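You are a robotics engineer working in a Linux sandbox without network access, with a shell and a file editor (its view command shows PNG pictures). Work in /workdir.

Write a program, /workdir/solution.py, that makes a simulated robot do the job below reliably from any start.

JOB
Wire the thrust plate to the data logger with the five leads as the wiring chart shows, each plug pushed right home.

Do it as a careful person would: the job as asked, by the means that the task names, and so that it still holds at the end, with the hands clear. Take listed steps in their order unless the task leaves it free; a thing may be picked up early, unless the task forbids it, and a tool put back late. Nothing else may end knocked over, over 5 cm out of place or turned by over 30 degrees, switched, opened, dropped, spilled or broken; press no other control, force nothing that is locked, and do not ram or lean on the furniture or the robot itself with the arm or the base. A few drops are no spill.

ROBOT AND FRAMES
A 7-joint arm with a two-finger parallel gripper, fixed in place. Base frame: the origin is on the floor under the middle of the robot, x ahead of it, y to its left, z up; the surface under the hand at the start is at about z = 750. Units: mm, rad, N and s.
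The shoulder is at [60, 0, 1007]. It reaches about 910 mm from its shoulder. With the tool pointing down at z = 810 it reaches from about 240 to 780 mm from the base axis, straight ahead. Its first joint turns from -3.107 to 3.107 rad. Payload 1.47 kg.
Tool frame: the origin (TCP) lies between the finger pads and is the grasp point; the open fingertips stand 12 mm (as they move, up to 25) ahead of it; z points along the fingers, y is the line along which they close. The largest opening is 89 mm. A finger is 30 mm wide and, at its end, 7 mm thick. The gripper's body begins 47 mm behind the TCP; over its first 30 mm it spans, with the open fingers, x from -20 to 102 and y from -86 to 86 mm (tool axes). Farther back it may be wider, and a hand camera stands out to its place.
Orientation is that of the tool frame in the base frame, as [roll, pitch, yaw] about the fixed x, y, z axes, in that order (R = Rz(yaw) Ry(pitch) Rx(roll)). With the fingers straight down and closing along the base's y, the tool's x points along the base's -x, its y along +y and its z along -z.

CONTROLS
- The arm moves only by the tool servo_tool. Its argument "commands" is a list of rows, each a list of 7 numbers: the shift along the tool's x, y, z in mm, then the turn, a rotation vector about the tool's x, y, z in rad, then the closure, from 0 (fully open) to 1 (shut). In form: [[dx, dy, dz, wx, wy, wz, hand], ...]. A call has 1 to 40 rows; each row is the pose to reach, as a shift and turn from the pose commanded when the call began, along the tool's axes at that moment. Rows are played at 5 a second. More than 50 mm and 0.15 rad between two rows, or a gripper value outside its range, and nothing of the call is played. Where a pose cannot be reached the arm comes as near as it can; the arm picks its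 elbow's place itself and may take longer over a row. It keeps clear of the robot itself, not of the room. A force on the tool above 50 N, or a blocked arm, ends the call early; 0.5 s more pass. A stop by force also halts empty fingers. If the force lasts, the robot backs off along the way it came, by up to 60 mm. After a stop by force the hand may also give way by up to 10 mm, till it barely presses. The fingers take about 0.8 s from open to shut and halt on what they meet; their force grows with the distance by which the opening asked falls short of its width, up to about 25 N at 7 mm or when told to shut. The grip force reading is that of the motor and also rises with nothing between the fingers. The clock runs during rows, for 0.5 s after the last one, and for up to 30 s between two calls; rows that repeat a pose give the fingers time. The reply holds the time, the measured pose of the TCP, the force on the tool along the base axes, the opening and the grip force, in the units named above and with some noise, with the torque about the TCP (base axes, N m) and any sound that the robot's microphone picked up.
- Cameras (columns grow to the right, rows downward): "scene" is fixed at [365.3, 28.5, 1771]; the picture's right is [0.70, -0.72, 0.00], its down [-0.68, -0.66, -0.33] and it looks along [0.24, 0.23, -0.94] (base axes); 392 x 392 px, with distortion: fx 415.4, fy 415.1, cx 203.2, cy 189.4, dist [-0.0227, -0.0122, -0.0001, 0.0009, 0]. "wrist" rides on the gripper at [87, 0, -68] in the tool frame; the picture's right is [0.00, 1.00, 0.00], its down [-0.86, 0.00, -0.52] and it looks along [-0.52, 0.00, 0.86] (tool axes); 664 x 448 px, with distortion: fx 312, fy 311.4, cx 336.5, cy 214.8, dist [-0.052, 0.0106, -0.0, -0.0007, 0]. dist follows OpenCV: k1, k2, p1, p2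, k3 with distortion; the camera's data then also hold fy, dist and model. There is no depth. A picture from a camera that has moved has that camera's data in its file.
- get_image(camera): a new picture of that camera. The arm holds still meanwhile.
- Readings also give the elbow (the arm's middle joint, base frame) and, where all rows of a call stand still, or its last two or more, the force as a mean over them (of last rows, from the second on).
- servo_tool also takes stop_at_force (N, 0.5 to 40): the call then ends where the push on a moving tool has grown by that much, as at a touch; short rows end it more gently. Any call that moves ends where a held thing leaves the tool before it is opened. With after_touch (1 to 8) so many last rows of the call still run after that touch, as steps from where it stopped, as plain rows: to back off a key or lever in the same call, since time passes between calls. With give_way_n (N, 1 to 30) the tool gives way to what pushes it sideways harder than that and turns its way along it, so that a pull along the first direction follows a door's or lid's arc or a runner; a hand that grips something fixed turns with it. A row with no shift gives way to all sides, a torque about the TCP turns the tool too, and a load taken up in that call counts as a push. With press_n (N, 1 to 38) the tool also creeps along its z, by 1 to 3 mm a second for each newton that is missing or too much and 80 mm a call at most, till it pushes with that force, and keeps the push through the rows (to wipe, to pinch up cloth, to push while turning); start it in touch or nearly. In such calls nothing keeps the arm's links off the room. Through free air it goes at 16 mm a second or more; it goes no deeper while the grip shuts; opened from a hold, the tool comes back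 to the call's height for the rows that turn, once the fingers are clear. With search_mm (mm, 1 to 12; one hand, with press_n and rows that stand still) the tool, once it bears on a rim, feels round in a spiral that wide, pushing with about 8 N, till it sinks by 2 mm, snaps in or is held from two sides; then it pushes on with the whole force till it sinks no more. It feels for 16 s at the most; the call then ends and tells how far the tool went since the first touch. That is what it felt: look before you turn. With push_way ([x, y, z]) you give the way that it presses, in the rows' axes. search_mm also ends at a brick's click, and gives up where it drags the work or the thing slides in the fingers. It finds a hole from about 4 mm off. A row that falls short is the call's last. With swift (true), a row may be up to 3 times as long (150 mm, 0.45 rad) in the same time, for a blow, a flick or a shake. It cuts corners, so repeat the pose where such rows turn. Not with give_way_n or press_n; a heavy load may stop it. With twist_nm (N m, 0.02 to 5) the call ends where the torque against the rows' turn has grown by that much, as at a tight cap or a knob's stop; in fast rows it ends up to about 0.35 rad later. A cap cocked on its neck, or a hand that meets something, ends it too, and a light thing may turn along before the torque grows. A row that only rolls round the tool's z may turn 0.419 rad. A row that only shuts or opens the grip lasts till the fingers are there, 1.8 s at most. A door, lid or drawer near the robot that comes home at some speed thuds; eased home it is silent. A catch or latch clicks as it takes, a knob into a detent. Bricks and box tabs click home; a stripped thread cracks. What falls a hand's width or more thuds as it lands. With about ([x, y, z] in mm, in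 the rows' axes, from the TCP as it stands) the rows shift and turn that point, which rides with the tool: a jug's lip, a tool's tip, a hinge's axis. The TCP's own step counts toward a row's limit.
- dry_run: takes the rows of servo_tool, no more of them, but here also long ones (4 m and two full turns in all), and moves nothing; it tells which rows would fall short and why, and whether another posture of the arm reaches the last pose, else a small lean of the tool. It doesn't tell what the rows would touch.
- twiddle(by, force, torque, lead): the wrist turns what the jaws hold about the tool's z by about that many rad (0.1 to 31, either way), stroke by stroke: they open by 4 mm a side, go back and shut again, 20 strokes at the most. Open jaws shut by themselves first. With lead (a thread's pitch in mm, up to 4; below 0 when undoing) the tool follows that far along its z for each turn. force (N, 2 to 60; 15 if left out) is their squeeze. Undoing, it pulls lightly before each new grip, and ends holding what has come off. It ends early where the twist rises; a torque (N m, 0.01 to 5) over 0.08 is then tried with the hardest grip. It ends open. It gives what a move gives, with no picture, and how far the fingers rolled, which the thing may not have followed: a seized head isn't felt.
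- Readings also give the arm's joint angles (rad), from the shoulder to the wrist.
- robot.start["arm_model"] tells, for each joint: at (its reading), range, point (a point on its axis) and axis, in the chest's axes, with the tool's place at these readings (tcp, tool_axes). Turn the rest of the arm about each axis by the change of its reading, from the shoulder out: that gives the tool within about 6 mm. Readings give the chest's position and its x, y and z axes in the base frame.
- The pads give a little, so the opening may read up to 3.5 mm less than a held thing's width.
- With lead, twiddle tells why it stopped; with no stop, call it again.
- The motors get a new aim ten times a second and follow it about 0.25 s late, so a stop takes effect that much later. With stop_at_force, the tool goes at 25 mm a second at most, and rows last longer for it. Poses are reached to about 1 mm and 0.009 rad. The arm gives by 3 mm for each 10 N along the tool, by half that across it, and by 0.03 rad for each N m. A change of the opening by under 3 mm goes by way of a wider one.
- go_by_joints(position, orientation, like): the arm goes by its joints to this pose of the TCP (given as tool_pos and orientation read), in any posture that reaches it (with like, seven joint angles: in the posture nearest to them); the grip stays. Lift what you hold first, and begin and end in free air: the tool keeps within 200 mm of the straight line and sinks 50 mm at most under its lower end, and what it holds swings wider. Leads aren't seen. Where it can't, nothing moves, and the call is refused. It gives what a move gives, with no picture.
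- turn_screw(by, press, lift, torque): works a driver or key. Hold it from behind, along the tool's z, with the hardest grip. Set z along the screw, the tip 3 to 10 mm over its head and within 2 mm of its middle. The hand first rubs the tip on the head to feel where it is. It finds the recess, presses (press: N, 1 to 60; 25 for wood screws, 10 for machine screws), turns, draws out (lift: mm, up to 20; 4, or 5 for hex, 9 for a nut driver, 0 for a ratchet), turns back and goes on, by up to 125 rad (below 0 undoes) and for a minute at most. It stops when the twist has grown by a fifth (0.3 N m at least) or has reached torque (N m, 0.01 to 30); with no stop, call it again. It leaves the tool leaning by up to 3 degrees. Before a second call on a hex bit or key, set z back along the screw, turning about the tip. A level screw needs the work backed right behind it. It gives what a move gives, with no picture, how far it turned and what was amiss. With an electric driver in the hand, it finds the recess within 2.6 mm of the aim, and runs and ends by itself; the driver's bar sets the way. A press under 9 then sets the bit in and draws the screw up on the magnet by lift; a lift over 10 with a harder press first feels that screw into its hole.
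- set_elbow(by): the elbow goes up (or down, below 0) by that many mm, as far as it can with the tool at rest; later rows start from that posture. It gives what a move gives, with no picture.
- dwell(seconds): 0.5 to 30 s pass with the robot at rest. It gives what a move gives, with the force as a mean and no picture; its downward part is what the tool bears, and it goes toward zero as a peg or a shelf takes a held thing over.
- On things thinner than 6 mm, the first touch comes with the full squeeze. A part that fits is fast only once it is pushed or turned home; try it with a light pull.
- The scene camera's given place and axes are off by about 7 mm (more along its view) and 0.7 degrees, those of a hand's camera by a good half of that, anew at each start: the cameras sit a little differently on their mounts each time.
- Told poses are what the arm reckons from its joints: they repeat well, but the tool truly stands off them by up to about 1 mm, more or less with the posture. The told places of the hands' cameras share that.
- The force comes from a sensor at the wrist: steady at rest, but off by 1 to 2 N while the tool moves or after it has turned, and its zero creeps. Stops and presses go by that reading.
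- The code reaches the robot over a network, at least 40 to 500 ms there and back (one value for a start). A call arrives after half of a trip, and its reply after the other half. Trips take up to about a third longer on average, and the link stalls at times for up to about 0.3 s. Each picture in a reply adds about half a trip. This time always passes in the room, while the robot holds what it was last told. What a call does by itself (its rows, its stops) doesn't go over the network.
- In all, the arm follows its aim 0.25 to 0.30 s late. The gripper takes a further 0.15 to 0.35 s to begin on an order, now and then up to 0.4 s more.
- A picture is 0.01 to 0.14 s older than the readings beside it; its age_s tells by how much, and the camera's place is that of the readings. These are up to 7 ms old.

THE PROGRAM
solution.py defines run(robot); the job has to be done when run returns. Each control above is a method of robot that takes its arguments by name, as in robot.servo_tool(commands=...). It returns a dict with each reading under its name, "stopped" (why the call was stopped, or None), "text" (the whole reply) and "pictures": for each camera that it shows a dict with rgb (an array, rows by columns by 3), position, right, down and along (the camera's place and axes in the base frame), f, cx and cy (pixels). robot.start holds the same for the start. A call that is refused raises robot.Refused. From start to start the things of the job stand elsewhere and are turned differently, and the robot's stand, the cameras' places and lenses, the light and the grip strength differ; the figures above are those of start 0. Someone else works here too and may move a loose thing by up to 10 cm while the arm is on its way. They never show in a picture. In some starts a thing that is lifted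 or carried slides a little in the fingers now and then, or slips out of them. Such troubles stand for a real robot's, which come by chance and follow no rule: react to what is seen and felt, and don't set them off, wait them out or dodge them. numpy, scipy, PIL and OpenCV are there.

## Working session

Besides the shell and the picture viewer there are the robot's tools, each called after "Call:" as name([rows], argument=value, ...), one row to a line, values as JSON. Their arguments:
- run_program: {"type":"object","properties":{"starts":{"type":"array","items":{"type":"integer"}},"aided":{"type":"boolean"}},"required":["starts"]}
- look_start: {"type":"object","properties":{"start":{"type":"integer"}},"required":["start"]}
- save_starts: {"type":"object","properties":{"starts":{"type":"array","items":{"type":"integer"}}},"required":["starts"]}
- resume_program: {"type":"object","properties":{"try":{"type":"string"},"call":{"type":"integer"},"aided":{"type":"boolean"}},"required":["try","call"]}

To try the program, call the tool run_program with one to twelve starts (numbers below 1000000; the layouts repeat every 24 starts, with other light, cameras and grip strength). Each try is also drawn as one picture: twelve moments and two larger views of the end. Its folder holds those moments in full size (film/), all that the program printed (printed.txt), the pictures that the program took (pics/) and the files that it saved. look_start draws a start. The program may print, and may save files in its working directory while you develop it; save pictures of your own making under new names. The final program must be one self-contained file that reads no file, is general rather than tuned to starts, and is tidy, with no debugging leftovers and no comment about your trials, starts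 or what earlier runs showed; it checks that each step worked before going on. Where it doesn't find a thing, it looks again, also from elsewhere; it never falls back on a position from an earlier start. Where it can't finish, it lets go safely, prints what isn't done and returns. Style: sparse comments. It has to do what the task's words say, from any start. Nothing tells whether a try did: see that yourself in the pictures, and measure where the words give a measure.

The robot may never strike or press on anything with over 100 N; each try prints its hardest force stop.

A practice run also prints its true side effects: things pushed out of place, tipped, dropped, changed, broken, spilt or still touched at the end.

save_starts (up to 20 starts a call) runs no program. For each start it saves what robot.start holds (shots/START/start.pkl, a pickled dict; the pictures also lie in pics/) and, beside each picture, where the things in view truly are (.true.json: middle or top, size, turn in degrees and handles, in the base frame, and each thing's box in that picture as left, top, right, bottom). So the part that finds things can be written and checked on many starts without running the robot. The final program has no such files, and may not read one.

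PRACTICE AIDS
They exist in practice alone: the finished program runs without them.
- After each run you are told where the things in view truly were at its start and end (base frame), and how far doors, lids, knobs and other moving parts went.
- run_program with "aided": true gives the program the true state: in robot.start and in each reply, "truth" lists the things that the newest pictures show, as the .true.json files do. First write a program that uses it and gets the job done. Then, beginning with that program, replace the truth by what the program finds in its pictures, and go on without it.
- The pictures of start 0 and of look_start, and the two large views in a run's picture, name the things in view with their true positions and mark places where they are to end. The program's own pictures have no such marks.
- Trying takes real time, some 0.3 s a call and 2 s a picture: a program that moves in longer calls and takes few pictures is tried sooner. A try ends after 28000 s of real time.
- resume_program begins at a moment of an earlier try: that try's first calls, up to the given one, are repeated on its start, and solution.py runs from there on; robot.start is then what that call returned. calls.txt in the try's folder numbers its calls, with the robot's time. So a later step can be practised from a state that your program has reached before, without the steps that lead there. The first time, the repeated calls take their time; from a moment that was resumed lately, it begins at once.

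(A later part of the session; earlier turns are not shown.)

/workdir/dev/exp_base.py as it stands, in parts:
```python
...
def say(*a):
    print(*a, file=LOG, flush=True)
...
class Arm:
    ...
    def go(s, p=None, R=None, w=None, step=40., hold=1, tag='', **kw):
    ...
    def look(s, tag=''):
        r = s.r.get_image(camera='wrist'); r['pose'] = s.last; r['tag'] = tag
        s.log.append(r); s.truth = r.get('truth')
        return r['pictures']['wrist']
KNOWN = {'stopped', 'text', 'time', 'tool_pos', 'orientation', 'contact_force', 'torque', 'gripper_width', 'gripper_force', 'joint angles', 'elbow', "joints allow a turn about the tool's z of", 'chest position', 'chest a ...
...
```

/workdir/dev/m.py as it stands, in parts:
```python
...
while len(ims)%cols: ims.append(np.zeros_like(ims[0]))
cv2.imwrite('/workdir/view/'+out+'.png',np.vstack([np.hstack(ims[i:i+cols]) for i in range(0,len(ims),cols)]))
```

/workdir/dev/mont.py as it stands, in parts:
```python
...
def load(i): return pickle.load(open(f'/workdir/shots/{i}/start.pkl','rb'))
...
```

```bash
cd /workdir; cut -c1-230 runs/006_start10/log.txt | sed 's/, /,/g'
```

```text
cal t 17.5 pos [483.3,391.2,963.6] err [-0.2  0.1 -0.4] [ 3.  -0.   0.7] F [0.4,-0.4,0.3]  w 88.9 0.0  
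[0.777,0.129,0.173,2.155,-1.461,0.773,2.044]
calib [-1.1 -2.1  2.7] [-0.2 -0.3  2.1] [(array([581.8,183.6,782.8]),np.float64(0.0006788652393251099)),(array([581.7,295.8,782.8]),np.float64(0.0011442954533266631))] 0.0730842587724194 [10,7,7,6,3]
over t 20.8 pos [429.7,230.2,1050.1] err [-0.3  0.2  0.1] [ 1.4 -5.   4.7] F [-0.3,-0.2,-0.2]  w 88.9 0.0  
above t 24.9 pos [392.8,-27.2,880.7] err [-0.2 -0.3  0.1] [ 0.1  1.5 -2.7] F [0.3,-0.2,0.0]  w 29.9 0.0  
low t 26.8 pos [392.3,-27.0,805.2] err [-0.7 -0.1 -0.4] [-1.9  1.5 -0.7] F [0.3,-0.2,-0.1]  w 29.9 0.0  
down t 29.2 pos [392.7,-26.7,780.7] err [-0.3  0.2  0.1] [ 0.1  1.5 -0.7] F [-0.1,0.0,0.1]  w 29.9 0.0  
close t 31.2 pos [392.6,-26.7,780.8] err [-0.4  0.2  0.2] [ 0.1  1.5 -0.7] F [0.1,0.0,0.1] [0.17,-0.05,0.13] w 16.9 23.5  
lift t 33.4 pos [392.6,-26.8,840.8] err [-0.4  0.1  0.2] [ 0.1  1.5 -0.7] F [-0.1,-0.2,-0.3]  w 17.3 22.6  
carry t 37.4 pos [487.2,131.3,845.7] err [ 0.5 -0.2 -0.2] [-0.6 -4.9 -0.9] F [-0.4,-0.4,-0.3]  w 17.3 22.6  
pre45 t 39.5 pos [512.0,131.0,806.1] err [ 0.3 -0.5  0.2] [ 0.4  0.1 -0.5] F [0.0,-0.2,0.1]  w 17.3 23.2  
pre t 41.6 pos [538.4,131.4,805.9] err [-0.3 -0.1 -0. ] [ 0.4  0.1 -0.5] F [-0.1,-0.3,-0.2] [0.2,-0.11,-0.27] w 17.3 22.9  
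in 13 t 43.5 pos [543.4,131.8,805.8] err [-0.3  0.3 -0.1] [ 0.4  0.1 -0.5] F [0.2,-0.6,0.0] [-0.13,-0.34,-0.05] w 17.3 22.6  
in 11 t 45.0 pos [545.7,132.2,805.9] err [-0.   0.7 -0. ] [ 0.4  0.1 -0.5] F [-0.2,0.0,-0.2] [-0.08,-0.22,-0.24] w 17.3 22.7  
in 9 t 46.4 pos [547.6,131.9,806.1] err [-0.1  0.4  0.2] [ 0.4 -1.9  1.5] F [0.0,0.2,1.0] [-0.58,-0.08,0.69] w 17.3 23.1  
in 7 t 47.8 pos [548.6,131.7,806.5] err [-1.1  0.2  0.6] [-1.5  1.1 -1.2] F [-2.6,-0.5,1.7] [-2.58,-0.57,1.57] w 16.9 23.2  
in 5 t 49.2 pos [551.0,131.5,806.3] err [-0.7 -0.   0.4] [-1.5  1.1  0.8] F [-3.1,-0.3,1.6] [-3.26,-0.27,1.59] w 16.9 22.7  
in 3 t 50.6 pos [551.8,131.9,806.4] err [-1.9  0.4  0.5] [-1.5  3.1  0.8] F [-3.7,-0.5,1.7] [-3.74,-0.62,1.76] w 16.9 23.0  
in 1 t 52.0 pos [552.9,131.7,806.6] err [-2.8  0.2  0.7] [-1.5  3.1  0.8] F [-7.3,-0.8,4.5] [-7.33,-0.76,4.41] w 16.9 22.7  
in 0 t 53.4 pos [553.1,131.7,806.7] err [-3.6  0.2  0.8] [-1.5  5.1  0.8] F [-8.1,-0.4,3.8] [-7.92,-0.42,3.59] w 16.9 22.4  
in -1 t 54.8 pos [553.8,131.9,806.6] err [-3.9  0.4  0.7] [-1.5  5.1  0.8] F [-10.1,-0.4,5.3] [-10.25,-0.33,5.53] w 16.9 23.4  
in -2 t 56.2 pos [553.8,131.8,806.6] err [-4.9  0.3  0.7] [-1.5  5.1  0.8] F [-10.1,-0.4,5.5] [-10.26,-0.4,5.4] w 16.9 23.0  
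in -3 t 57.7 pos [554.0,131.8,806.7] err [-5.7  0.3  0.8] [-1.5  9.1  1.8] F [-11.3,-0.2,4.5] [-11.23,-0.08,4.62] w 16.9 22.7  
back t 59.5 pos [553.9,131.8,806.5] err [-2.8  0.3  0.6] [-1.5  3.1  0.8] F [-7.4,0.4,4.2] [-7.49,0.11,4.0] w 16.9 22.8  
open t 61.9 pos [553.9,131.8,806.5] err [-2.8  0.3  0.6] [-0.4  3.1  1.2] F [-0.3,-0.3,0.1] [-0.26,-0.15,0.01] w 28.1 0.2  
up t 63.1 pos [546.5,132.1,834.1] err [ 0.1  0.6 -0. ] [0.6 0.1 1.5] F [0.0,-0.3,-0.2]  w 28.1 0.1  
up t 65.2 pos [515.7,131.5,913.5] err [-0.7 -0.  -0.6] [0.6 2.1 1.5] F [-0.2,-0.4,0.1]  w 28.1 0.0  
over t 67.2 pos [429.6,230.1,1050.3] err [-0.4  0.1  0.3] [-1.4 -0.  -0.7] F [-0.1,-0.1,0.0]  w 28.1 0.1  
above t 70.6 pos [396.2,439.7,880.4] err [ 0.3  0.3 -0.2] [1.  3.2 2.6] F [-0.2,-0.2,-0.1]  w 29.9 0.1  
low t 72.5 pos [395.9,439.1,805.1] err [ 0.  -0.3 -0.5] [1.6 5.  1.3] F [0.0,-0.2,0.0]  w 29.9 0.0  
down t 75.0 pos [395.9,439.4,780.8] err [0.  0.  0.2] [1.6 5.  1.3] F [-0.1,-0.1,0.0]  w 29.9 0.1  
close t 77.2 pos [396.0,439.4,781.0] err [0.1 0.  0.4] [2.9 2.6 1.6] F [-0.1,-0.2,0.3] [0.02,0.01,0.11] w 17.3 23.1  
lift t 79.4 pos [395.3,439.1,840.2] err [-0.6 -0.3 -0.4] [1.6 5.  2.3] F [-0.1,-0.2,-0.2]  w 16.9 23.0  
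carry t 82.9 pos [485.6,451.7,846.3] err [-0.7 -0.   0.4] [1.5 2.1 1.4] F [-0.2,0.4,0.0]  w 17.3 23.3  
pre45 t 84.9 pos [511.2,451.4,806.0] err [-0.1 -0.4  0.1] [1.5 2.1 1.4] F [0.1,0.1,0.1]  w 17.3 23.4  
pre t 87.1 pos [538.1,451.7,805.4] err [-0.2 -0.1 -0.5] [1.5 2.1 1.4] F [-0.1,-0.3,0.2] [0.05,0.0,-0.05] w 17.3 22.9  
in 13 t 88.9 pos [543.5,451.2,805.4] err [ 0.2 -0.6 -0.5] [1.5 2.1 1.4] F [0.1,-0.1,0.1] [-0.02,-0.01,-0.07] w 17.3 23.4  
in 11 t 90.3 pos [545.1,451.2,805.5] err [-0.2 -0.6 -0.4] [1.5 2.1 1.4] F [-0.1,0.1,0.0] [-0.05,0.01,-0.03] w 17.3 22.8  
in 9 t 91.7 pos [547.0,451.6,805.6] err [-0.3 -0.2 -0.3] [1.5 2.1 1.4] F [-1.8,0.0,0.5] [-1.51,-0.04,0.62] w 17.3 23.2  
in 7 t 93.1 pos [549.0,451.6,807.1] err [-0.3 -0.2  1.2] [1.5 2.1 1.4] F [-3.3,-0.8,2.8] [-4.38,-1.14,1.9] w 17.3 23.0  
in 5 t 94.5 pos [549.8,451.8,807.1] err [-1.5 -0.   1.2] [-0.4  2.1  0.7] F [-4.6,-1.7,2.6] [-4.64,-1.69,2.74] w 16.9 22.7  
in 3 t 95.9 pos [552.2,451.8,807.0] err [-1.1 -0.   1.1] [-0.4  2.1  0.7] F [-4.0,-1.4,2.5] [-3.88,-1.36,2.38] w 16.9 22.6  
in 1 t 97.4 pos [552.8,451.8,807.1] err [-2.5 -0.   1.2] [-1.5  5.1 -0.7] F [-6.3,-2.3,3.5] [-6.57,-2.42,3.57] w 16.9 23.4  
in 0 t 98.8 pos [553.0,451.9,807.1] err [-3.3  0.1  1.2] [-1.5  5.1 -0.7] F [-7.5,-2.7,3.8] [-7.39,-2.74,3.8] w 16.9 23.2  
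in -1 t 100.2 pos [553.1,451.9,807.1] err [-4.2  0.1  1.2] [-1.5  5.1 -0.7] F [-7.5,-2.9,3.8] [-7.72,-2.82,3.94] w 16.9 23.1  
in -2 t 101.7 pos [553.9,452.1,807.2] err [-4.4  0.3  1.3] [-1.5  7.1 -0.7] F [-9.5,-3.1,4.7] [-9.64,-3.24,4.62] w 16.9 22.7  
in -3 t 103.1 pos [554.1,452.1,807.2] err [-5.2  0.3  1.3] [-1.5  9.1  0.3] F [-10.1,-3.3,4.6] [-10.26,-3.46,4.69] w 17.3 23.0  
back t 104.9 pos [554.1,452.0,807.1] err [-2.2  0.2  1.2] [-0.6  5.1  0.7] F [-5.9,-1.3,3.0] [-5.96,-1.5,3.01] w 17.3 22.7  
open t 107.5 pos [554.0,452.0,807.1] err [-2.3  0.2  1.2] [-0.6  5.1  1.7] F [0.0,0.1,0.1] [0.03,0.21,0.09] w 28.1 0.0  
up t 108.7 pos [545.9,451.9,834.2] err [-0.2  0.1  0.1] [3.4 0.1 2.1] F [0.2,0.4,0.0]  w 28.1 0.0  
up t 110.7 pos [516.2,451.1,914.4] err [ 0.1 -0.7  0.3] [ 3.4 -1.9  2.1] F [0.2,0.0,-0.1]  w 28.1 0.1  
over t 113.1 pos [429.9,229.7,1050.1] err [-0.1 -0.3  0.1] [ 1.4 -2.  -1.3] F [0.3,0.2,0.5]  w 28.1 0.1  
above t 117.1 pos [519.2,38.6,880.6] err [ 0.  -0.5 -0. ] [-1.9  0.6 -4. ] F [0.2,0.1,0.2]  w 29.9 0.1  
low t 118.9 pos [518.9,39.0,805.7] err [-0.3 -0.1  0.1] [-1.9 -0.5 -1.5] F [0.6,0.5,0.2]  w 29.9 0.1  
down t 121.4 pos [519.5,38.7,781.6] err [ 0.3 -0.4  1. ] [-3.  -3.3 -2.5] F [-0.2,-0.8,2.7]  w 29.9 0.2  
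close t 123.6 pos [520.3,38.6,781.8] err [ 1.1 -0.5  1.2] [-2.1 -7.1 -3.1] F [1.0,-0.1,3.0] [0.72,-0.3,2.87] w 17.3 23.0  
lift t 125.8 pos [519.1,39.6,840.3] err [-0.1  0.5 -0.3] [-4.  -3.3 -2.5] F [0.0,-0.1,-0.3]  w 17.3 22.7  
carry t 129.8 pos [486.5,183.7,845.8] err [-0.2  0.2 -0.1] [-0.4 -1.9 -2.8] F [0.0,-0.3,-0.1]  w 17.3 23.1  
pre45 t 131.9 pos [511.4,183.4,805.9] err [-0.3 -0.1 -0. ] [-0.4 -1.9 -2.8] F [-0.1,-0.3,0.0]  w 17.3 23.6  
pre t 134.2 pos [538.4,183.6,806.0] err [-0.3  0.1  0.1] [-0.4 -1.9 -2.8] F [0.1,-0.2,0.2] [0.08,-0.32,-0.09] w 17.3 22.9  
in 13 t 136.0 pos [543.4,183.2,805.8] err [-0.3 -0.3 -0.1] [-0.4 -1.9 -2.8] F [-0.3,-0.7,0.0] [-0.13,-0.42,-0.05] w 17.3 23.1  
in 11 t 137.4 pos [545.8,183.3,805.9] err [ 0.1 -0.2 -0. ] [-0.4 -1.9 -2.8] F [-0.2,-0.5,-0.2] [-0.1,-0.4,-0.21] w 17.3 23.1  
in 9 t 138.8 pos [547.2,183.1,805.8] err [-0.5 -0.4 -0.1] [-0.4 -1.9 -2.8] F [-0.1,-0.6,-0.1] [-0.15,-0.44,-0.15] w 17.3 23.2  
in 7 t 140.2 pos [547.7,183.5,805.8] err [-2.  -0.  -0.1] [-1.5  3.1 -3.2] F [-5.8,-1.3,1.9] [-5.54,-1.44,1.84] w 17.3 22.9  
in 5 t 141.7 pos [547.8,183.6,805.8] err [-3.9  0.1 -0.1] [-1.5  5.1 -3.2] F [-8.3,-1.5,3.2] [-8.6,-1.55,3.2] w 17.3 23.2  
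in 3 t 143.1 pos [548.0,183.8,805.9] err [-5.7  0.3 -0. ] [-3.4  8.1 -2.9] F [-13.5,-2.2,5.5] [-13.34,-2.26,5.57] w 17.3 22.4  
in 1 t 144.6 pos [548.1,183.9,806.0] err [-7.6  0.4  0.1] [-3.4 12.1 -1.9] F [-16.2,-2.1,6.8] [-16.32,-2.19,6.88] w 16.9 23.0  
in 0 t 145.9 pos [548.3,183.9,806.1] err [-8.4  0.4  0.2] [-5.3 16.1 -2.5] F [-18.8,-2.0,7.9] [-19.06,-2.09,8.06] w 16.9 22.8  
in -1 t 147.4 pos [548.3,184.1,806.2] err [-9.4  0.6  0.3] [-5.3 17.1 -2.5] F [-20.9,-2.7,9.1] [-20.99,-2.85,9.1] w 16.9 22.5  
back t 149.2 pos [548.2,184.1,806.2] err [-6.5  0.6  0.3] [-3.4 10.1 -1.9] F [-14.3,-1.4,5.8] [-14.7,-1.56,5.83] w 16.9 22.7  
open t 152.1 pos [548.7,183.9,808.1] err [-6.   0.4  2.2] [-1.5  7.1 -3.2] F [0.0,-0.3,0.2] [-0.08,-0.35,0.17] w 28.1 0.0  
up t 153.3 pos [544.6,183.3,834.2] err [ 0.2 -0.2  0.1] [ 3.4  0.1 -2.5] F [0.0,-0.3,0.0]  w 28.1 0.0  
up t 155.4 pos [514.4,183.4,914.6] err [-0.  -0.1  0.5] [ 3.4  0.1 -2.5] F [-0.1,-0.5,-0.1]  w 28.1 0.1  
over t 157.4 pos [430.1,229.5,1050.1] err [ 0.1 -0.5  0.1] [-0.5  3.   3.7] F [0.0,-0.2,-0.1]  w 28.1 0.1  
above t 161.7 pos [526.3,409.7,879.9] err [ 0.1 -0.2 -0.7] [ 3.3  5.7 -2. ] F [-0.1,0.0,0.6]  w 29.9 0.1  
low t 163.5 pos [526.4,409.4,805.5] err [ 0.2 -0.5 -0.1] [ 3.3  5.7 -2. ] F [0.0,-0.4,0.1]  w 29.9 0.0  
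down t 165.9 pos [527.0,409.5,785.5] err [ 0.8 -0.4  4.9] [ 1.7  1.7 -2.4] F [-0.3,0.3,0.3]  w 29.9 0.1 stopped in row 2: the force on the tool changed by as much as was asked; the commanded pose now lies on the row's line,as
close t 168.2 pos [526.9,409.4,785.6] err [-0.1 -0.1  0.1] [0. 0. 0.] F [0.0,-0.1,-0.1] [0.02,0.03,0.04] w 0.0 18.2  
lift t 170.6 pos [527.0,409.3,845.2] err [ 0.  -0.2 -0.3] [0. 0. 0.] F [0.0,0.2,0.0]  w 0.0 18.8  
carry t 174.6 pos [486.6,295.7,846.3] err [ 0.1 -0.   0.4] [ 0.6 -3.9 -2.9] F [0.2,0.0,-0.2]  w 0.0 18.3  
pre45 t 176.7 pos [511.8,295.8,805.4] err [ 0.3  0.  -0.5] [-0.6 -3.9 -1.3] F [0.1,0.0,0.3]  w 0.0 18.9  
pre t 178.9 pos [538.1,295.7,805.2] err [-0.4 -0.1 -0.7] [-0.4 -2.9 -1.3] F [0.1,0.1,0.0] [0.06,0.06,-0.13] w 0.0 18.3  
in 13 t 180.7 pos [543.0,296.2,805.2] err [-0.5  0.4 -0.7] [ 0.4 -3.9 -1. ] F [0.0,-0.2,0.0] [0.04,-0.16,-0.23] w 0.0 18.1  
in 11 t 182.2 pos [545.3,295.8,805.6] err [-0.2 -0.  -0.3] [-0.4 -3.9 -1.3] F [0.0,0.1,-0.1] [0.07,0.18,-0.11] w 0.0 18.5  
in 9 t 183.6 pos [547.2,296.0,805.8] err [-0.3  0.2 -0.1] [-0.4 -3.9 -1.3] F [-0.1,0.1,-0.1] [0.09,0.13,-0.12] w 0.0 18.6  
in 7 t 185.0 pos [549.5,296.1,805.6] err [-0.   0.3 -0.3] [-0.4 -3.9 -1.3] F [-0.1,0.1,0.0] [0.01,0.02,-0.02] w 0.0 18.7  
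in 5 t 186.4 pos [550.9,295.8,805.6] err [-0.6 -0.  -0.3] [-0.4 -3.9 -1.3] F [0.0,-0.1,0.0] [0.07,0.06,-0.05] w 0.0 18.0  
in 3 t 187.8 pos [553.1,296.1,805.6] err [-0.4  0.3 -0.3] [-0.4 -3.9 -1.3] F [0.2,0.1,-0.1] [0.01,0.09,-0.02] w 0.0 18.3  
in 1 t 189.2 pos [555.3,296.3,805.6] err [-0.2  0.5 -0.3] [-0.4 -3.9 -1.3] F [-0.1,-0.3,-0.3] [0.06,-0.17,-0.17] w 0.0 18.7  
in 0 t 190.6 pos [556.7,295.9,805.4] err [ 0.2  0.1 -0.5] [-0.4 -3.9 -1.3] F [0.2,0.0,0.1] [0.17,-0.11,0.03] w 0.0 18.7  
in -1 t 192.1 pos [556.7,295.9,805.4] err [-0.8  0.1 -0.5] [-0.6 -2.9 -1.3] F [-0.1,0.0,0.0] [0.15,-0.17,-0.08] w 0.0 17.8  
in -2 t 193.5 pos [558.6,295.6,805.5] err [ 0.1 -0.2 -0.4] [ 0.4 -3.9 -1. ] F [-0.1,0.2,-0.3] [0.03,0.08,-0.03] w 0.0 18.7  
in -3 t 194.9 pos [559.0,296.3,805.3] err [-0.5  0.5 -0.6] [ 0.4 -3.9 -1. ] F [0.0,-0.1,-0.1] [0.03,-0.05,-0.15] w 0.0 18.4  
back t 196.7 pos [556.5,296.0,805.7] err [-0.   0.2 -0.2] [-0.6 -2.9 -1.3] F [0.1,-0.1,-0.1] [0.07,0.0,-0.11] w 0.0 18.7  
open t 198.7 pos [556.5,296.0,805.6] err [-0.   0.2 -0.3] [-0.6 -2.9 -1.3] F [0.0,0.1,0.0] [0.11,0.06,0.01] w 28.1 0.0  
up t 199.9 pos [545.9,296.0,833.3] err [-0.4  0.2 -0.8] [ 1.5 -1.9 -0.6] F [0.1,0.1,-0.3]  w 28.1 0.0  
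up t 201.9 pos [515.8,295.2,913.3] err [-0.5 -0.6 -0.8] [ 1.5 -1.9 -0.6] F [0.1,0.1,-0.3]  w 28.1 0.2  
over t 204.1 pos [429.7,229.8,1049.4] err [-0.3 -0.2 -0.6] [3.2 3.  1.6] F [-0.3,0.0,-0.4]  w 28.1 0.1  
```

```bash
cd /workdir && cat > dev/lg.py <<'E'
import pickle,sys,cv2,numpy as np
# lg.py run out cols scale crop idx...
log=pickle.load(open(f'/workdir/runs/{sys.argv[1]}/log.pkl','rb'))
if len(sys.argv)==2:
    print([(i,l['tag']) for i,l in enumerate(log)]); sys.exit()
out,cols,sc=sys.argv[2],int(sys.argv[3]),float(sys.argv[4])
crop=[int(v) for v in sys.argv[5].split(',')] if sys.argv[5]!='-' else None
ims=[]
for i in sys.argv[6:]:
    l=log[int(i)]; im=np.ascontiguousarray(l['pictures']['wrist']['rgb'][...,::-1])
    if crop: im=im[crop[1]:crop[3],crop[0]:crop[2]]
    im=cv2.resize(im,None,fx=sc,fy=sc,interpolation=cv2.INTER_CUBIC if sc>1 else cv2.INTER_AREA)
    cv2.putText(im,f"{i} {l['tag']}",(3,14),0,.5,(0,255,255),1); ims.append(im)
while len(ims)%cols: ims.append(np.zeros_like(ims[0]))
cv2.imwrite('/workdir/view/'+out+'.png',np.vstack([np.hstack(ims[i:i+cols]) for i in range(0,len(ims),cols)]))
E
python3 dev/lg.py 006_start10; python3 dev/lg.py 006_start10 a 3 0.85 - 6 7 8 10 11 12 13 14 25;  python3 dev/lg.py 006_start10 b 4 2.2 230,200,440,400 8 12 13 14 28 32 33 34
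```

```text
[(0, ''), (1, ''), (2, ''), (3, ''), (4, ''), (5, 'over'), (6, 'above'), (7, 'low'), (8, 'closed'), (9, 'lifted'), (10, 'carried'), (11, 'pre45'), (12, 'pre'), (13, 'in'), (14, 'up'), (15, 'over'), (16, 'above'), (17, 'low'), (18, 'closed'), (19, 'lifted'), (20, 'carried'), (21, 'pre45'), (22, 'pre'), (23, 'in'), (24, 'up'), (25, 'over'), (26, 'above'), (27, 'low'), (28, 'closed'), (29, 'lifted'), (30, 'carried'), (31, 'pre45'), (32, 'pre'), (33, 'in'), (34, 'up'), (35, 'over'), (36, 'above'), (37, 'low'), (38, 'closed'), (39, 'lifted'), (40, 'carried'), (41, 'pre45'), (42, 'pre'), (43, 'in'), (44, 'up'), (45, 'over')]
```

View /workdir/view/a.png

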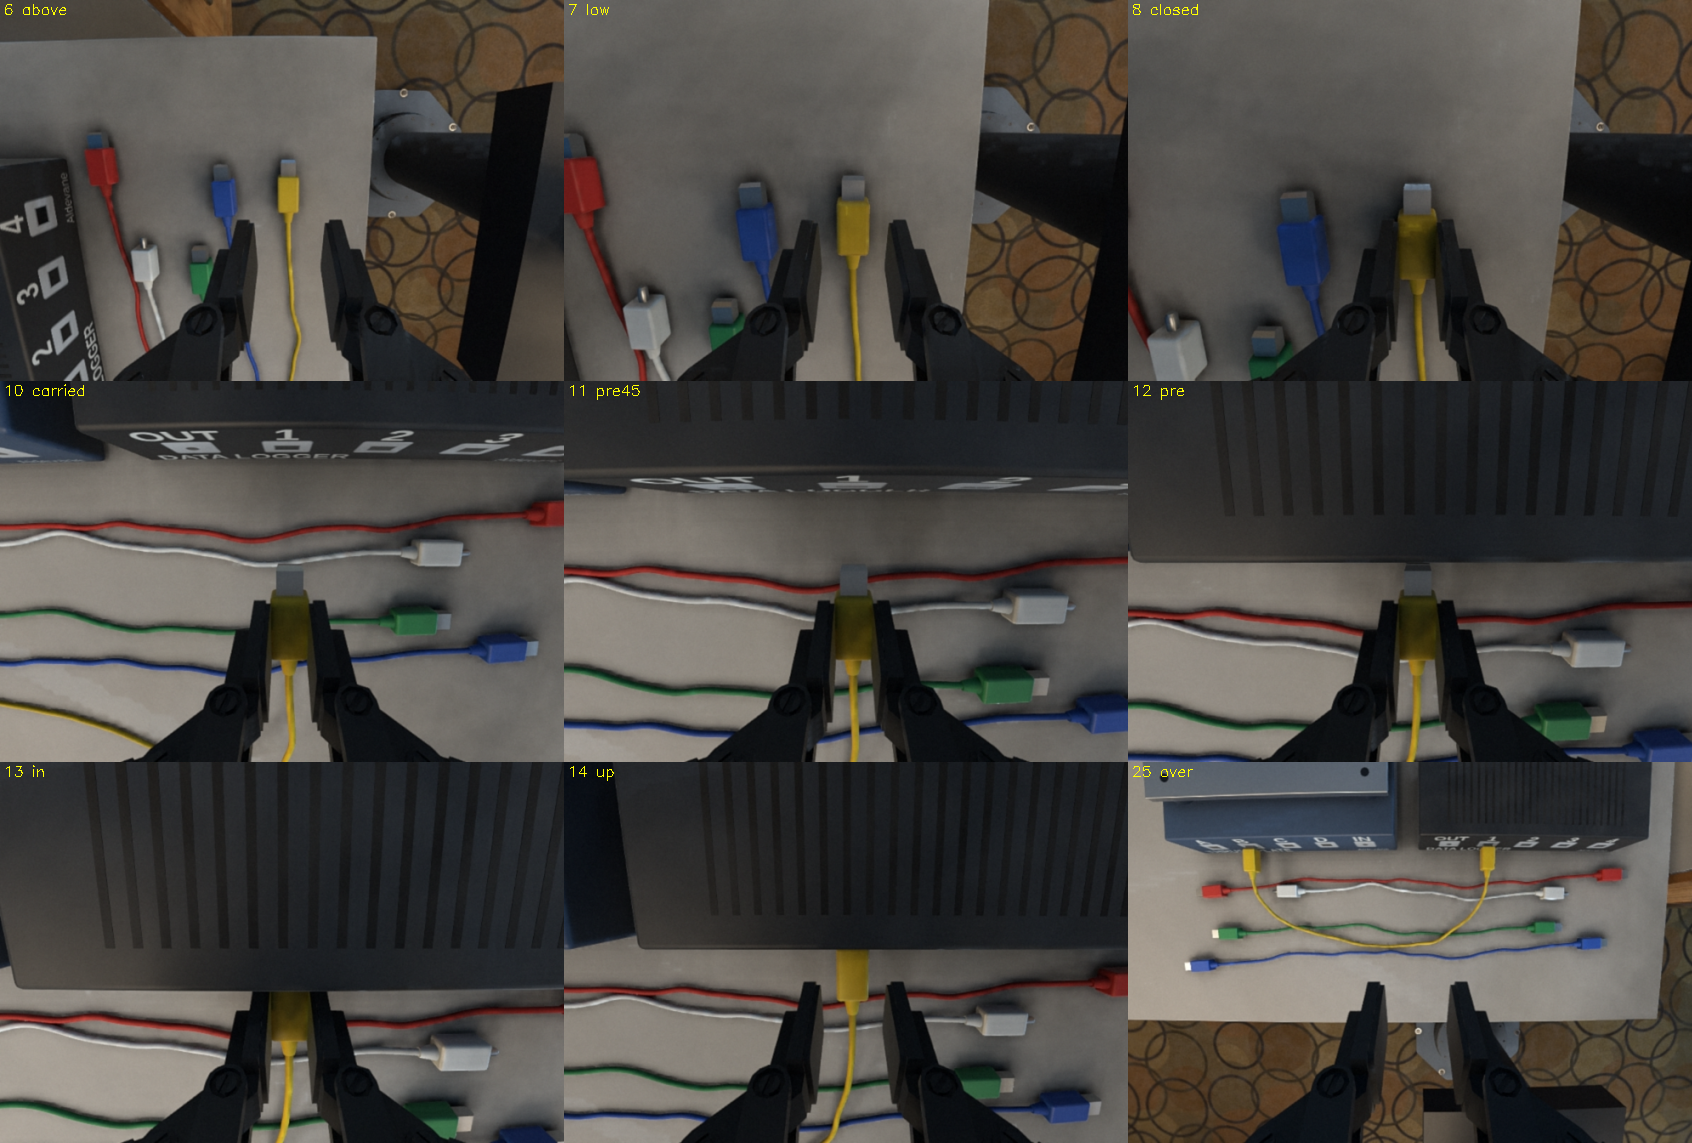

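View /workdir/view/b.png

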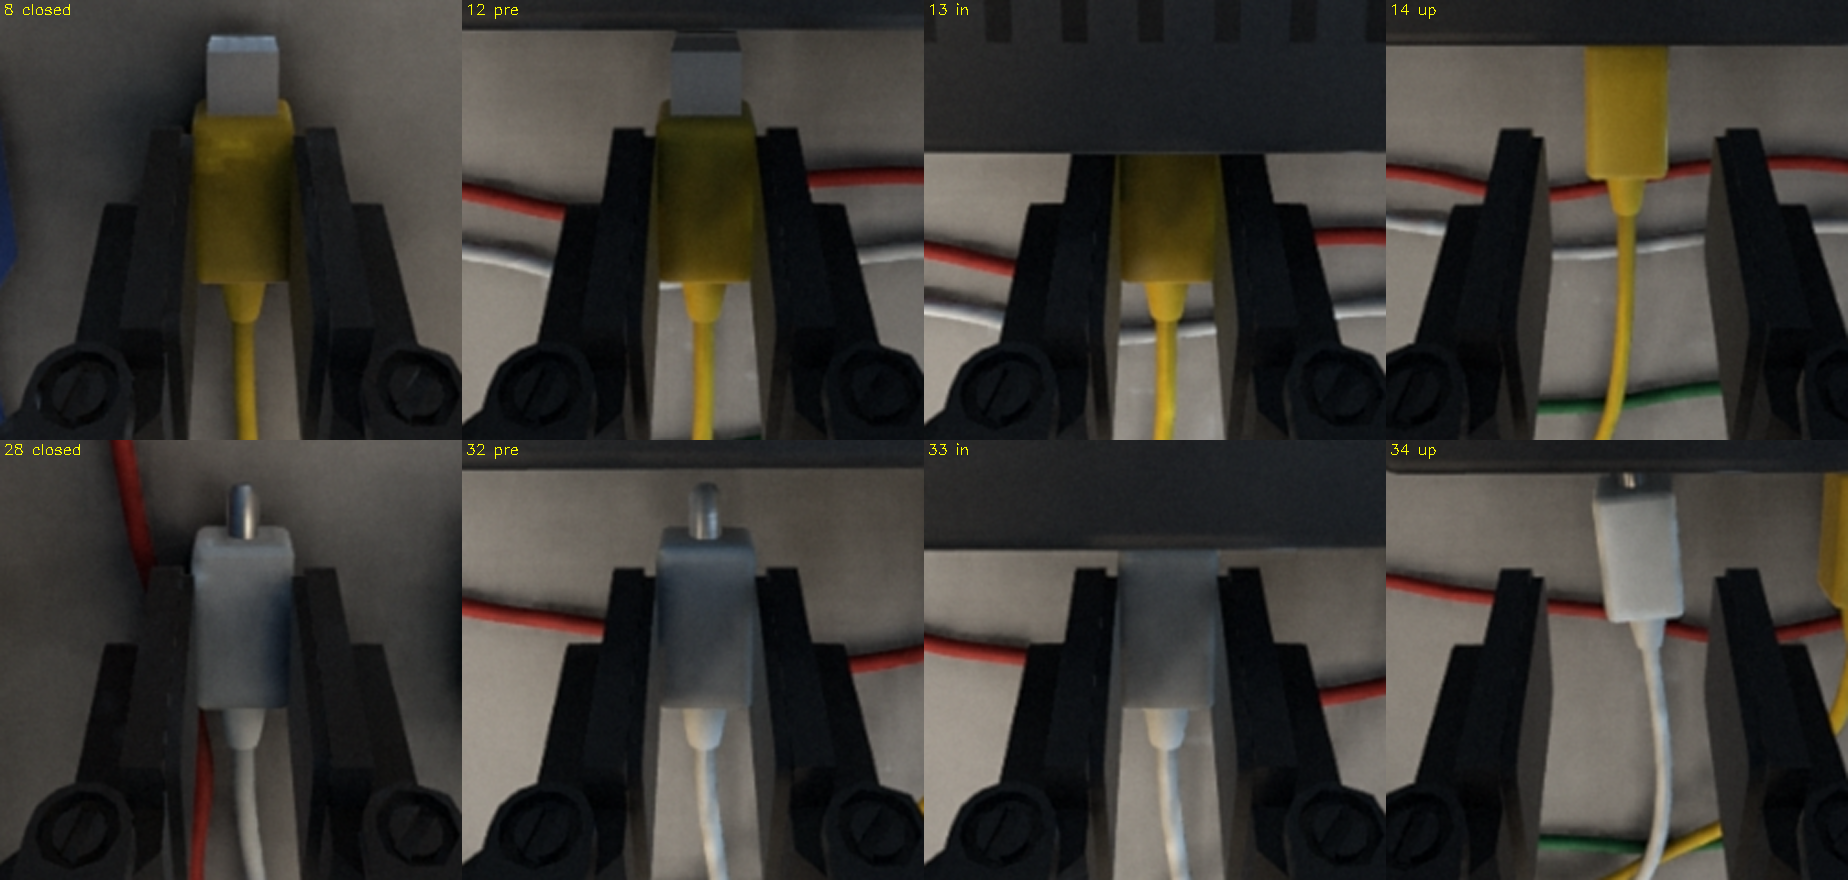

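```bash
cd /workdir && python3 dev/lg.py 006_start10 b 1 3.5 90,70,500,160 45; sed -n 24,45p runs/006_start10/calls.txt | tr '\n' ';'; grep -n "" runs/006_start10/calls.txt | sed -n 98,112p | tr '\n' ';'
cat > dev/e2.py <<'E'

def run(robot):
    a = Arm(robot); a.g = 1.
    p0 = a.p.copy(); f = np.array([1., 0, 0])
    for d in (4, 8, 11, 14, 17, 20, 23, 26):
        r = a.go(p0 + f * d, hold=2, tag='in %d' % d)
        if np.linalg.norm(r['mean force']) > 33: break
    say(r['text'])
    a.look('in')
    p1 = np.array(r['tool_pos'])
    for d in (0, -2, -4, -6, -8, -10, -13):
        r = a.go(p1 + f * d, hold=2, tag='pull %d' % d)
    a.look('pulled')
    pickle.dump(a.log, open('log.pkl', 'wb'))
E
cat src/a_head.py src/b_sockets.py dev/exp_base.py dev/e2.py > solution.py
```

```text
24 39.5 s servo_tool;25 39.7 s get_image;26 41.6 s servo_tool;27 41.9 s get_image;28 43.5 s servo_tool;29 45.0 s servo_tool;30 46.4 s servo_tool;31 47.8 s servo_tool;32 49.2 s servo_tool;33 50.6 s servo_tool;34 52.0 s servo_tool;35 53.4 s servo_tool;36 54.8 s servo_tool;37 56.2 s servo_tool;38 57.7 s servo_tool;39 57.9 s get_image;40 59.5 s servo_tool;41 61.9 s servo_tool;42 63.1 s servo_tool;43 63.4 s get_image;44 65.2 s servo_tool;45 67.2 s servo_tool;98:98 138.8 s servo_tool;99:99 140.2 s servo_tool;100:100 141.7 s servo_tool;101:101 143.1 s servo_tool;102:102 144.6 s servo_tool;103:103 145.9 s servo_tool;104:104 147.4 s servo_tool;105:105 147.6 s get_image;106:106 149.2 s servo_tool;107:107 152.1 s servo_tool;108:108 153.3 s servo_tool;109:109 153.6 s get_image;110:110 155.4 s servo_tool;111:111 157.4 s servo_tool;112:112 157.7 s get_image;
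```

View /workdir/view/b.png

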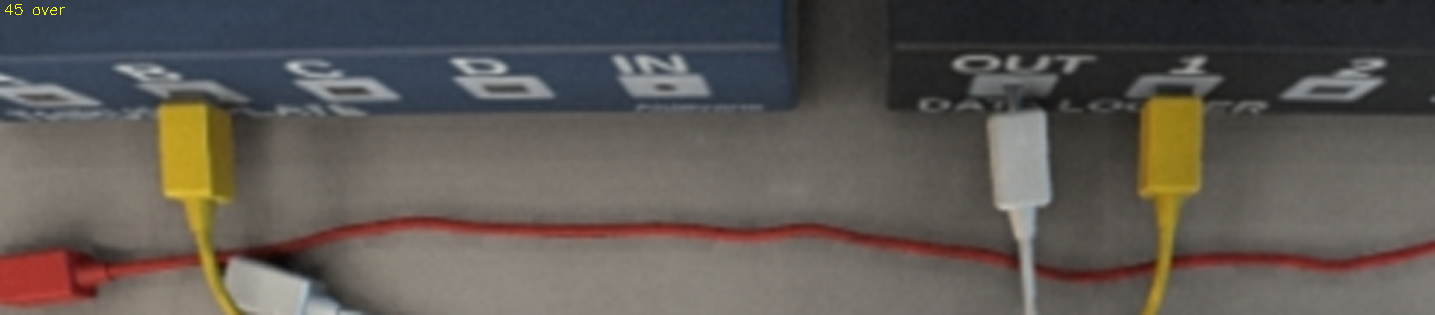

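Call:
resume_program(try="006_start10", call=32, aided=true)

```text
start 10: the program ran to its end; ended at 70 s after 16 calls; force stops 0; side effects: yellow lead b is still touched; picture: runs/007_start10/film.png
truly, at the start (base frame, mm): white lead middle [522.0, 221.0, 753.0]; white plug middle [523.0, 414.0, 757.0], turned -180.0 degrees; white plug middle [519.0, 29.0, 757.0], turned -1.0 degrees; red lead middle [537.0, 234.0, 753.0]; red plug middle [525.0, 528.0, 757.0], turned -176.0 degrees; red plug middle [547.0, -60.0, 757.0], turned 2.0 degrees; green lead middle [466.0, 273.0, 753.0]; green plug middle [462.0, 508.0, 757.0], turned -179.0 degrees; green plug middle [469.0, 39.0, 757.0], turned 1.0 degrees; blue lead middle [430.0, 261.0, 753.0]; blue plug middle [414.0, 555.0, 757.0], turned -177.0 degrees; blue plug middle [445.0, -33.0, 757.0], turned 3.0 degrees; yellow lead middle [394.0, 198.0, 753.0]; yellow plug middle [395.0, 432.0, 757.0], turned 180.0 degrees; yellow plug middle [393.0, -37.0, 757.0], turned 0.0 degrees
truly, at the end (base frame, mm): white lead middle [522.0, 221.0, 753.0]; white plug middle [523.0, 414.0, 757.0], turned -180.0 degrees; white plug middle [519.0, 29.0, 757.0], turned -1.0 degrees; red lead middle [537.0, 234.0, 753.0]; red plug middle [525.0, 528.0, 757.0], turned -176.0 degrees; red plug middle [547.0, -60.0, 757.0], turned 2.0 degrees; green lead middle [466.0, 273.0, 753.0]; green plug middle [462.0, 508.0, 757.0], turned -179.0 degrees; green plug middle [469.0, 39.0, 757.0], turned 1.0 degrees; blue lead middle [430.0, 261.0, 753.0]; blue plug middle [414.0, 555.0, 757.0], turned -177.0 degrees; blue plug middle [445.0, -33.0, 757.0], turned 3.0 degrees; yellow lead middle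 [405.0, 238.0, 758.0]; yellow plug middle [399.0, 449.0, 757.0], turned 162.0 degrees; yellow plug middle [557.0, 132.0, 784.0], turned 90.0 degrees; wiring chart middle [963.0, 190.0, 913.0], turned -78.0 degrees
```

```bash
cd /workdir; R=$(ls -d runs/* | tail -1); echo $R; cut -c1-230 $R/log.txt | sed 's/, /,/g'
```

```text
runs/007_start10
in 4 t 50.6 pos [553.3,131.9,806.4] err [-1.9  0.1  0.1] [-0.  1. -0.] F [-7.5,-0.5,4.5] [-7.22,-0.77,4.09] w 16.9 22.5  
in 8 t 52.0 pos [556.7,132.0,806.5] err [-2.5  0.2  0.2] [-0.  3. -1.] F [-8.7,-0.2,5.0] [-10.22,-0.18,5.33] w 16.9 22.9  
in 11 t 53.4 pos [558.7,131.9,806.6] err [-3.5  0.1  0.3] [-0.  5. -1.] F [-10.3,-0.7,6.2] [-10.14,-0.7,6.04] w 16.9 22.8  {'heard': 'snap'}
in 14 t 54.8 pos [558.9,131.9,806.7] err [-6.3  0.1  0.4] [-1.9 10.   0.3] F [-16.5,-1.4,9.0] [-16.57,-1.31,9.04] w 16.9 23.3  
in 17 t 56.2 pos [559.2,131.9,806.7] err [-9.   0.1  0.4] [-3.8 19.  -0.3] F [-23.9,-2.2,12.1] [-23.8,-2.27,11.97] w 17.3 22.6  
in 20 t 57.6 pos [559.8,131.8,806.5] err [-11.4   0.    0.2] [-4.8 24.  -0.6] F [-27.3,-2.6,12.8] [-27.48,-2.5,13.24] w 17.3 22.9  
in 23 t 59.0 pos [559.9,131.9,806.5] err [-14.3   0.1   0.2] [-4.8 28.  -0.6] F [-33.1,-3.0,15.2] [-33.1,-3.02,15.04] w 17.3 22.6  
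time: 59.0
tool_pos: [559.9,131.9,806.5]
orientation: [3.135,-0.319,0.003]
contact_force: [-33.1,-3.0,15.2]
mean force: [-33.1,-3.02,15.04]
torque: [-0.03,0.42,-0.11]
gripper_width: 17.3
gripper_force: 22.6
joint angles: [0.408,0.281,-0.148,2.327,-0.213,0.236,0.469]
elbow: [184.0,45.0,1274.0]
joints allow a turn about the tool's z of: [3.665,-4.189]
chest position: [-1.1,-0.1,1007.1]
chest axes: [[1.0,0.0,0.0011],[0.0,1.0,0.0001],[-0.0011,-0.0001,1.0]]
pull 0 t 60.8 pos [558.9,131.9,805.7] err [-1.   0.  -0.8] [-0.  5.  1.] F [-3.6,-0.1,1.1] [-3.51,0.15,1.11] w 17.3 22.5  
pull -2 t 62.3 pos [558.8,131.9,805.6] err [ 0.9  0.  -0.9] [1.9 2.  0.7] F [-0.2,0.1,-0.1] [-0.28,0.11,-0.12] w 16.9 22.8  
pull -4 t 63.7 pos [558.6,131.9,805.6] err [ 2.7  0.  -0.9] [ 2.1 -2.   0.7] F [5.7,0.9,-4.3] [5.79,0.79,-4.14] w 16.9 22.9  
pull -6 t 65.1 pos [557.8,131.9,805.5] err [ 3.9  0.  -1. ] [ 3.  -7.  -2.9] F [9.0,0.7,-5.0] [9.31,1.04,-5.6] w 16.9 22.9  
pull -8 t 66.5 pos [555.7,131.4,805.2] err [ 3.8 -0.5 -1.3] [ 3.  -7.  -0.9] F [8.9,0.3,-5.0] [9.39,0.44,-5.23] w 16.9 22.8  
pull -10 t 67.9 pos [550.9,131.5,805.4] err [ 1.  -0.4 -1.1] [ 0.9 -4.  -1.7] F [3.0,0.0,-2.4] [3.38,-0.19,-2.46] w 16.9 22.5  
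pull -13 t 69.3 pos [547.5,131.6,806.5] err [ 0.6 -0.3  0. ] [ 0.9 -6.  -1.7] F [0.2,-0.2,0.2] [0.03,-0.25,-0.12] w 16.9 22.9  {'heard': 'pop'}
```

```bash
cd /workdir && python3 dev/lg.py 006_start10 a 3 0.85 - 26 27 35 36 37 38; python3 -c "
import pickle
l=pickle.load(open('runs/006_start10/log.pkl','rb'))
for i in (25,34,35,36,37,38): print(i,[(t['centre'],t['yaw'],t['tilt']) for t in l[i]['truth'] if t['name']=='white plug'])"
```

```text
25 [([523.0, 414.0, 757.0], -180.0, 90), ([519.0, 29.0, 757.0], -1.0, 90)]
34 [([525.0, 420.0, 757.0], -173.0, 90), ([559.0, 181.0, 780.0], 96.0, 98)]
35 [([525.0, 420.0, 757.0], -173.0, 90), ([559.0, 181.0, 780.0], 96.0, 98)]
36 [([525.0, 420.0, 757.0], -173.0, 90), ([559.0, 181.0, 780.0], 96.0, 98)]
37 [([525.0, 420.0, 757.0], -173.0, 90), ([559.0, 181.0, 780.0], 96.0, 98)]
38 [([519.0, 441.0, 757.0], 162.0, 90), ([559.0, 181.0, 780.0], 97.0, 99)]
```

View /workdir/view/a.png

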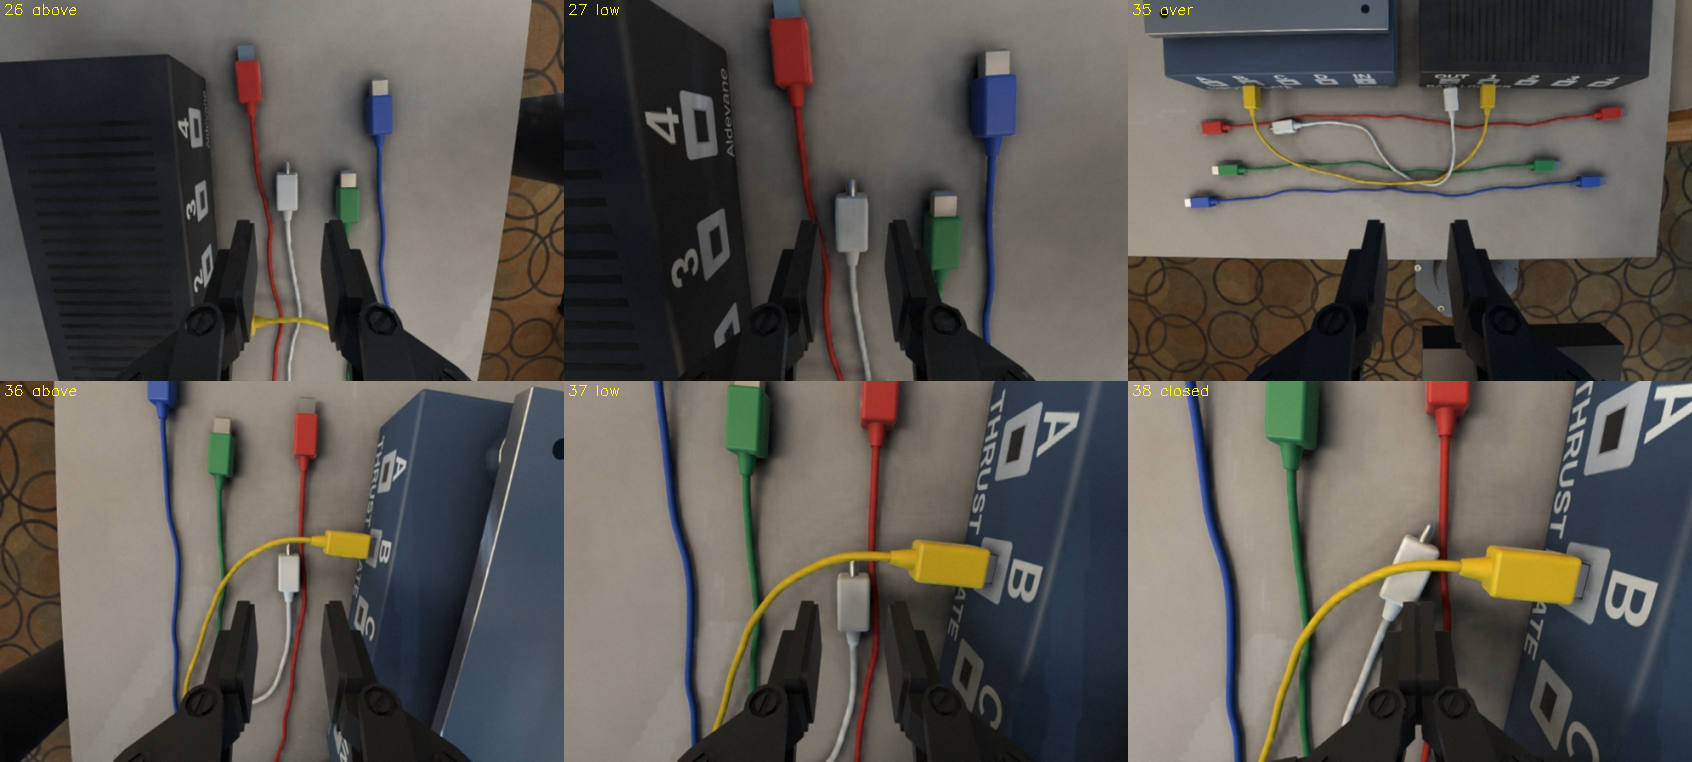

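Call:
save_starts(starts=[58,82,106,130])

```text
shots/58: start.pkl, pics/000_scene.true.json, pics/000_wrist.true.json
shots/82: start.pkl, pics/000_scene.true.json, pics/000_wrist.true.json
shots/106: start.pkl, pics/000_scene.true.json, pics/000_wrist.true.json
shots/130: start.pkl, pics/000_scene.true.json, pics/000_wrist.true.json
```

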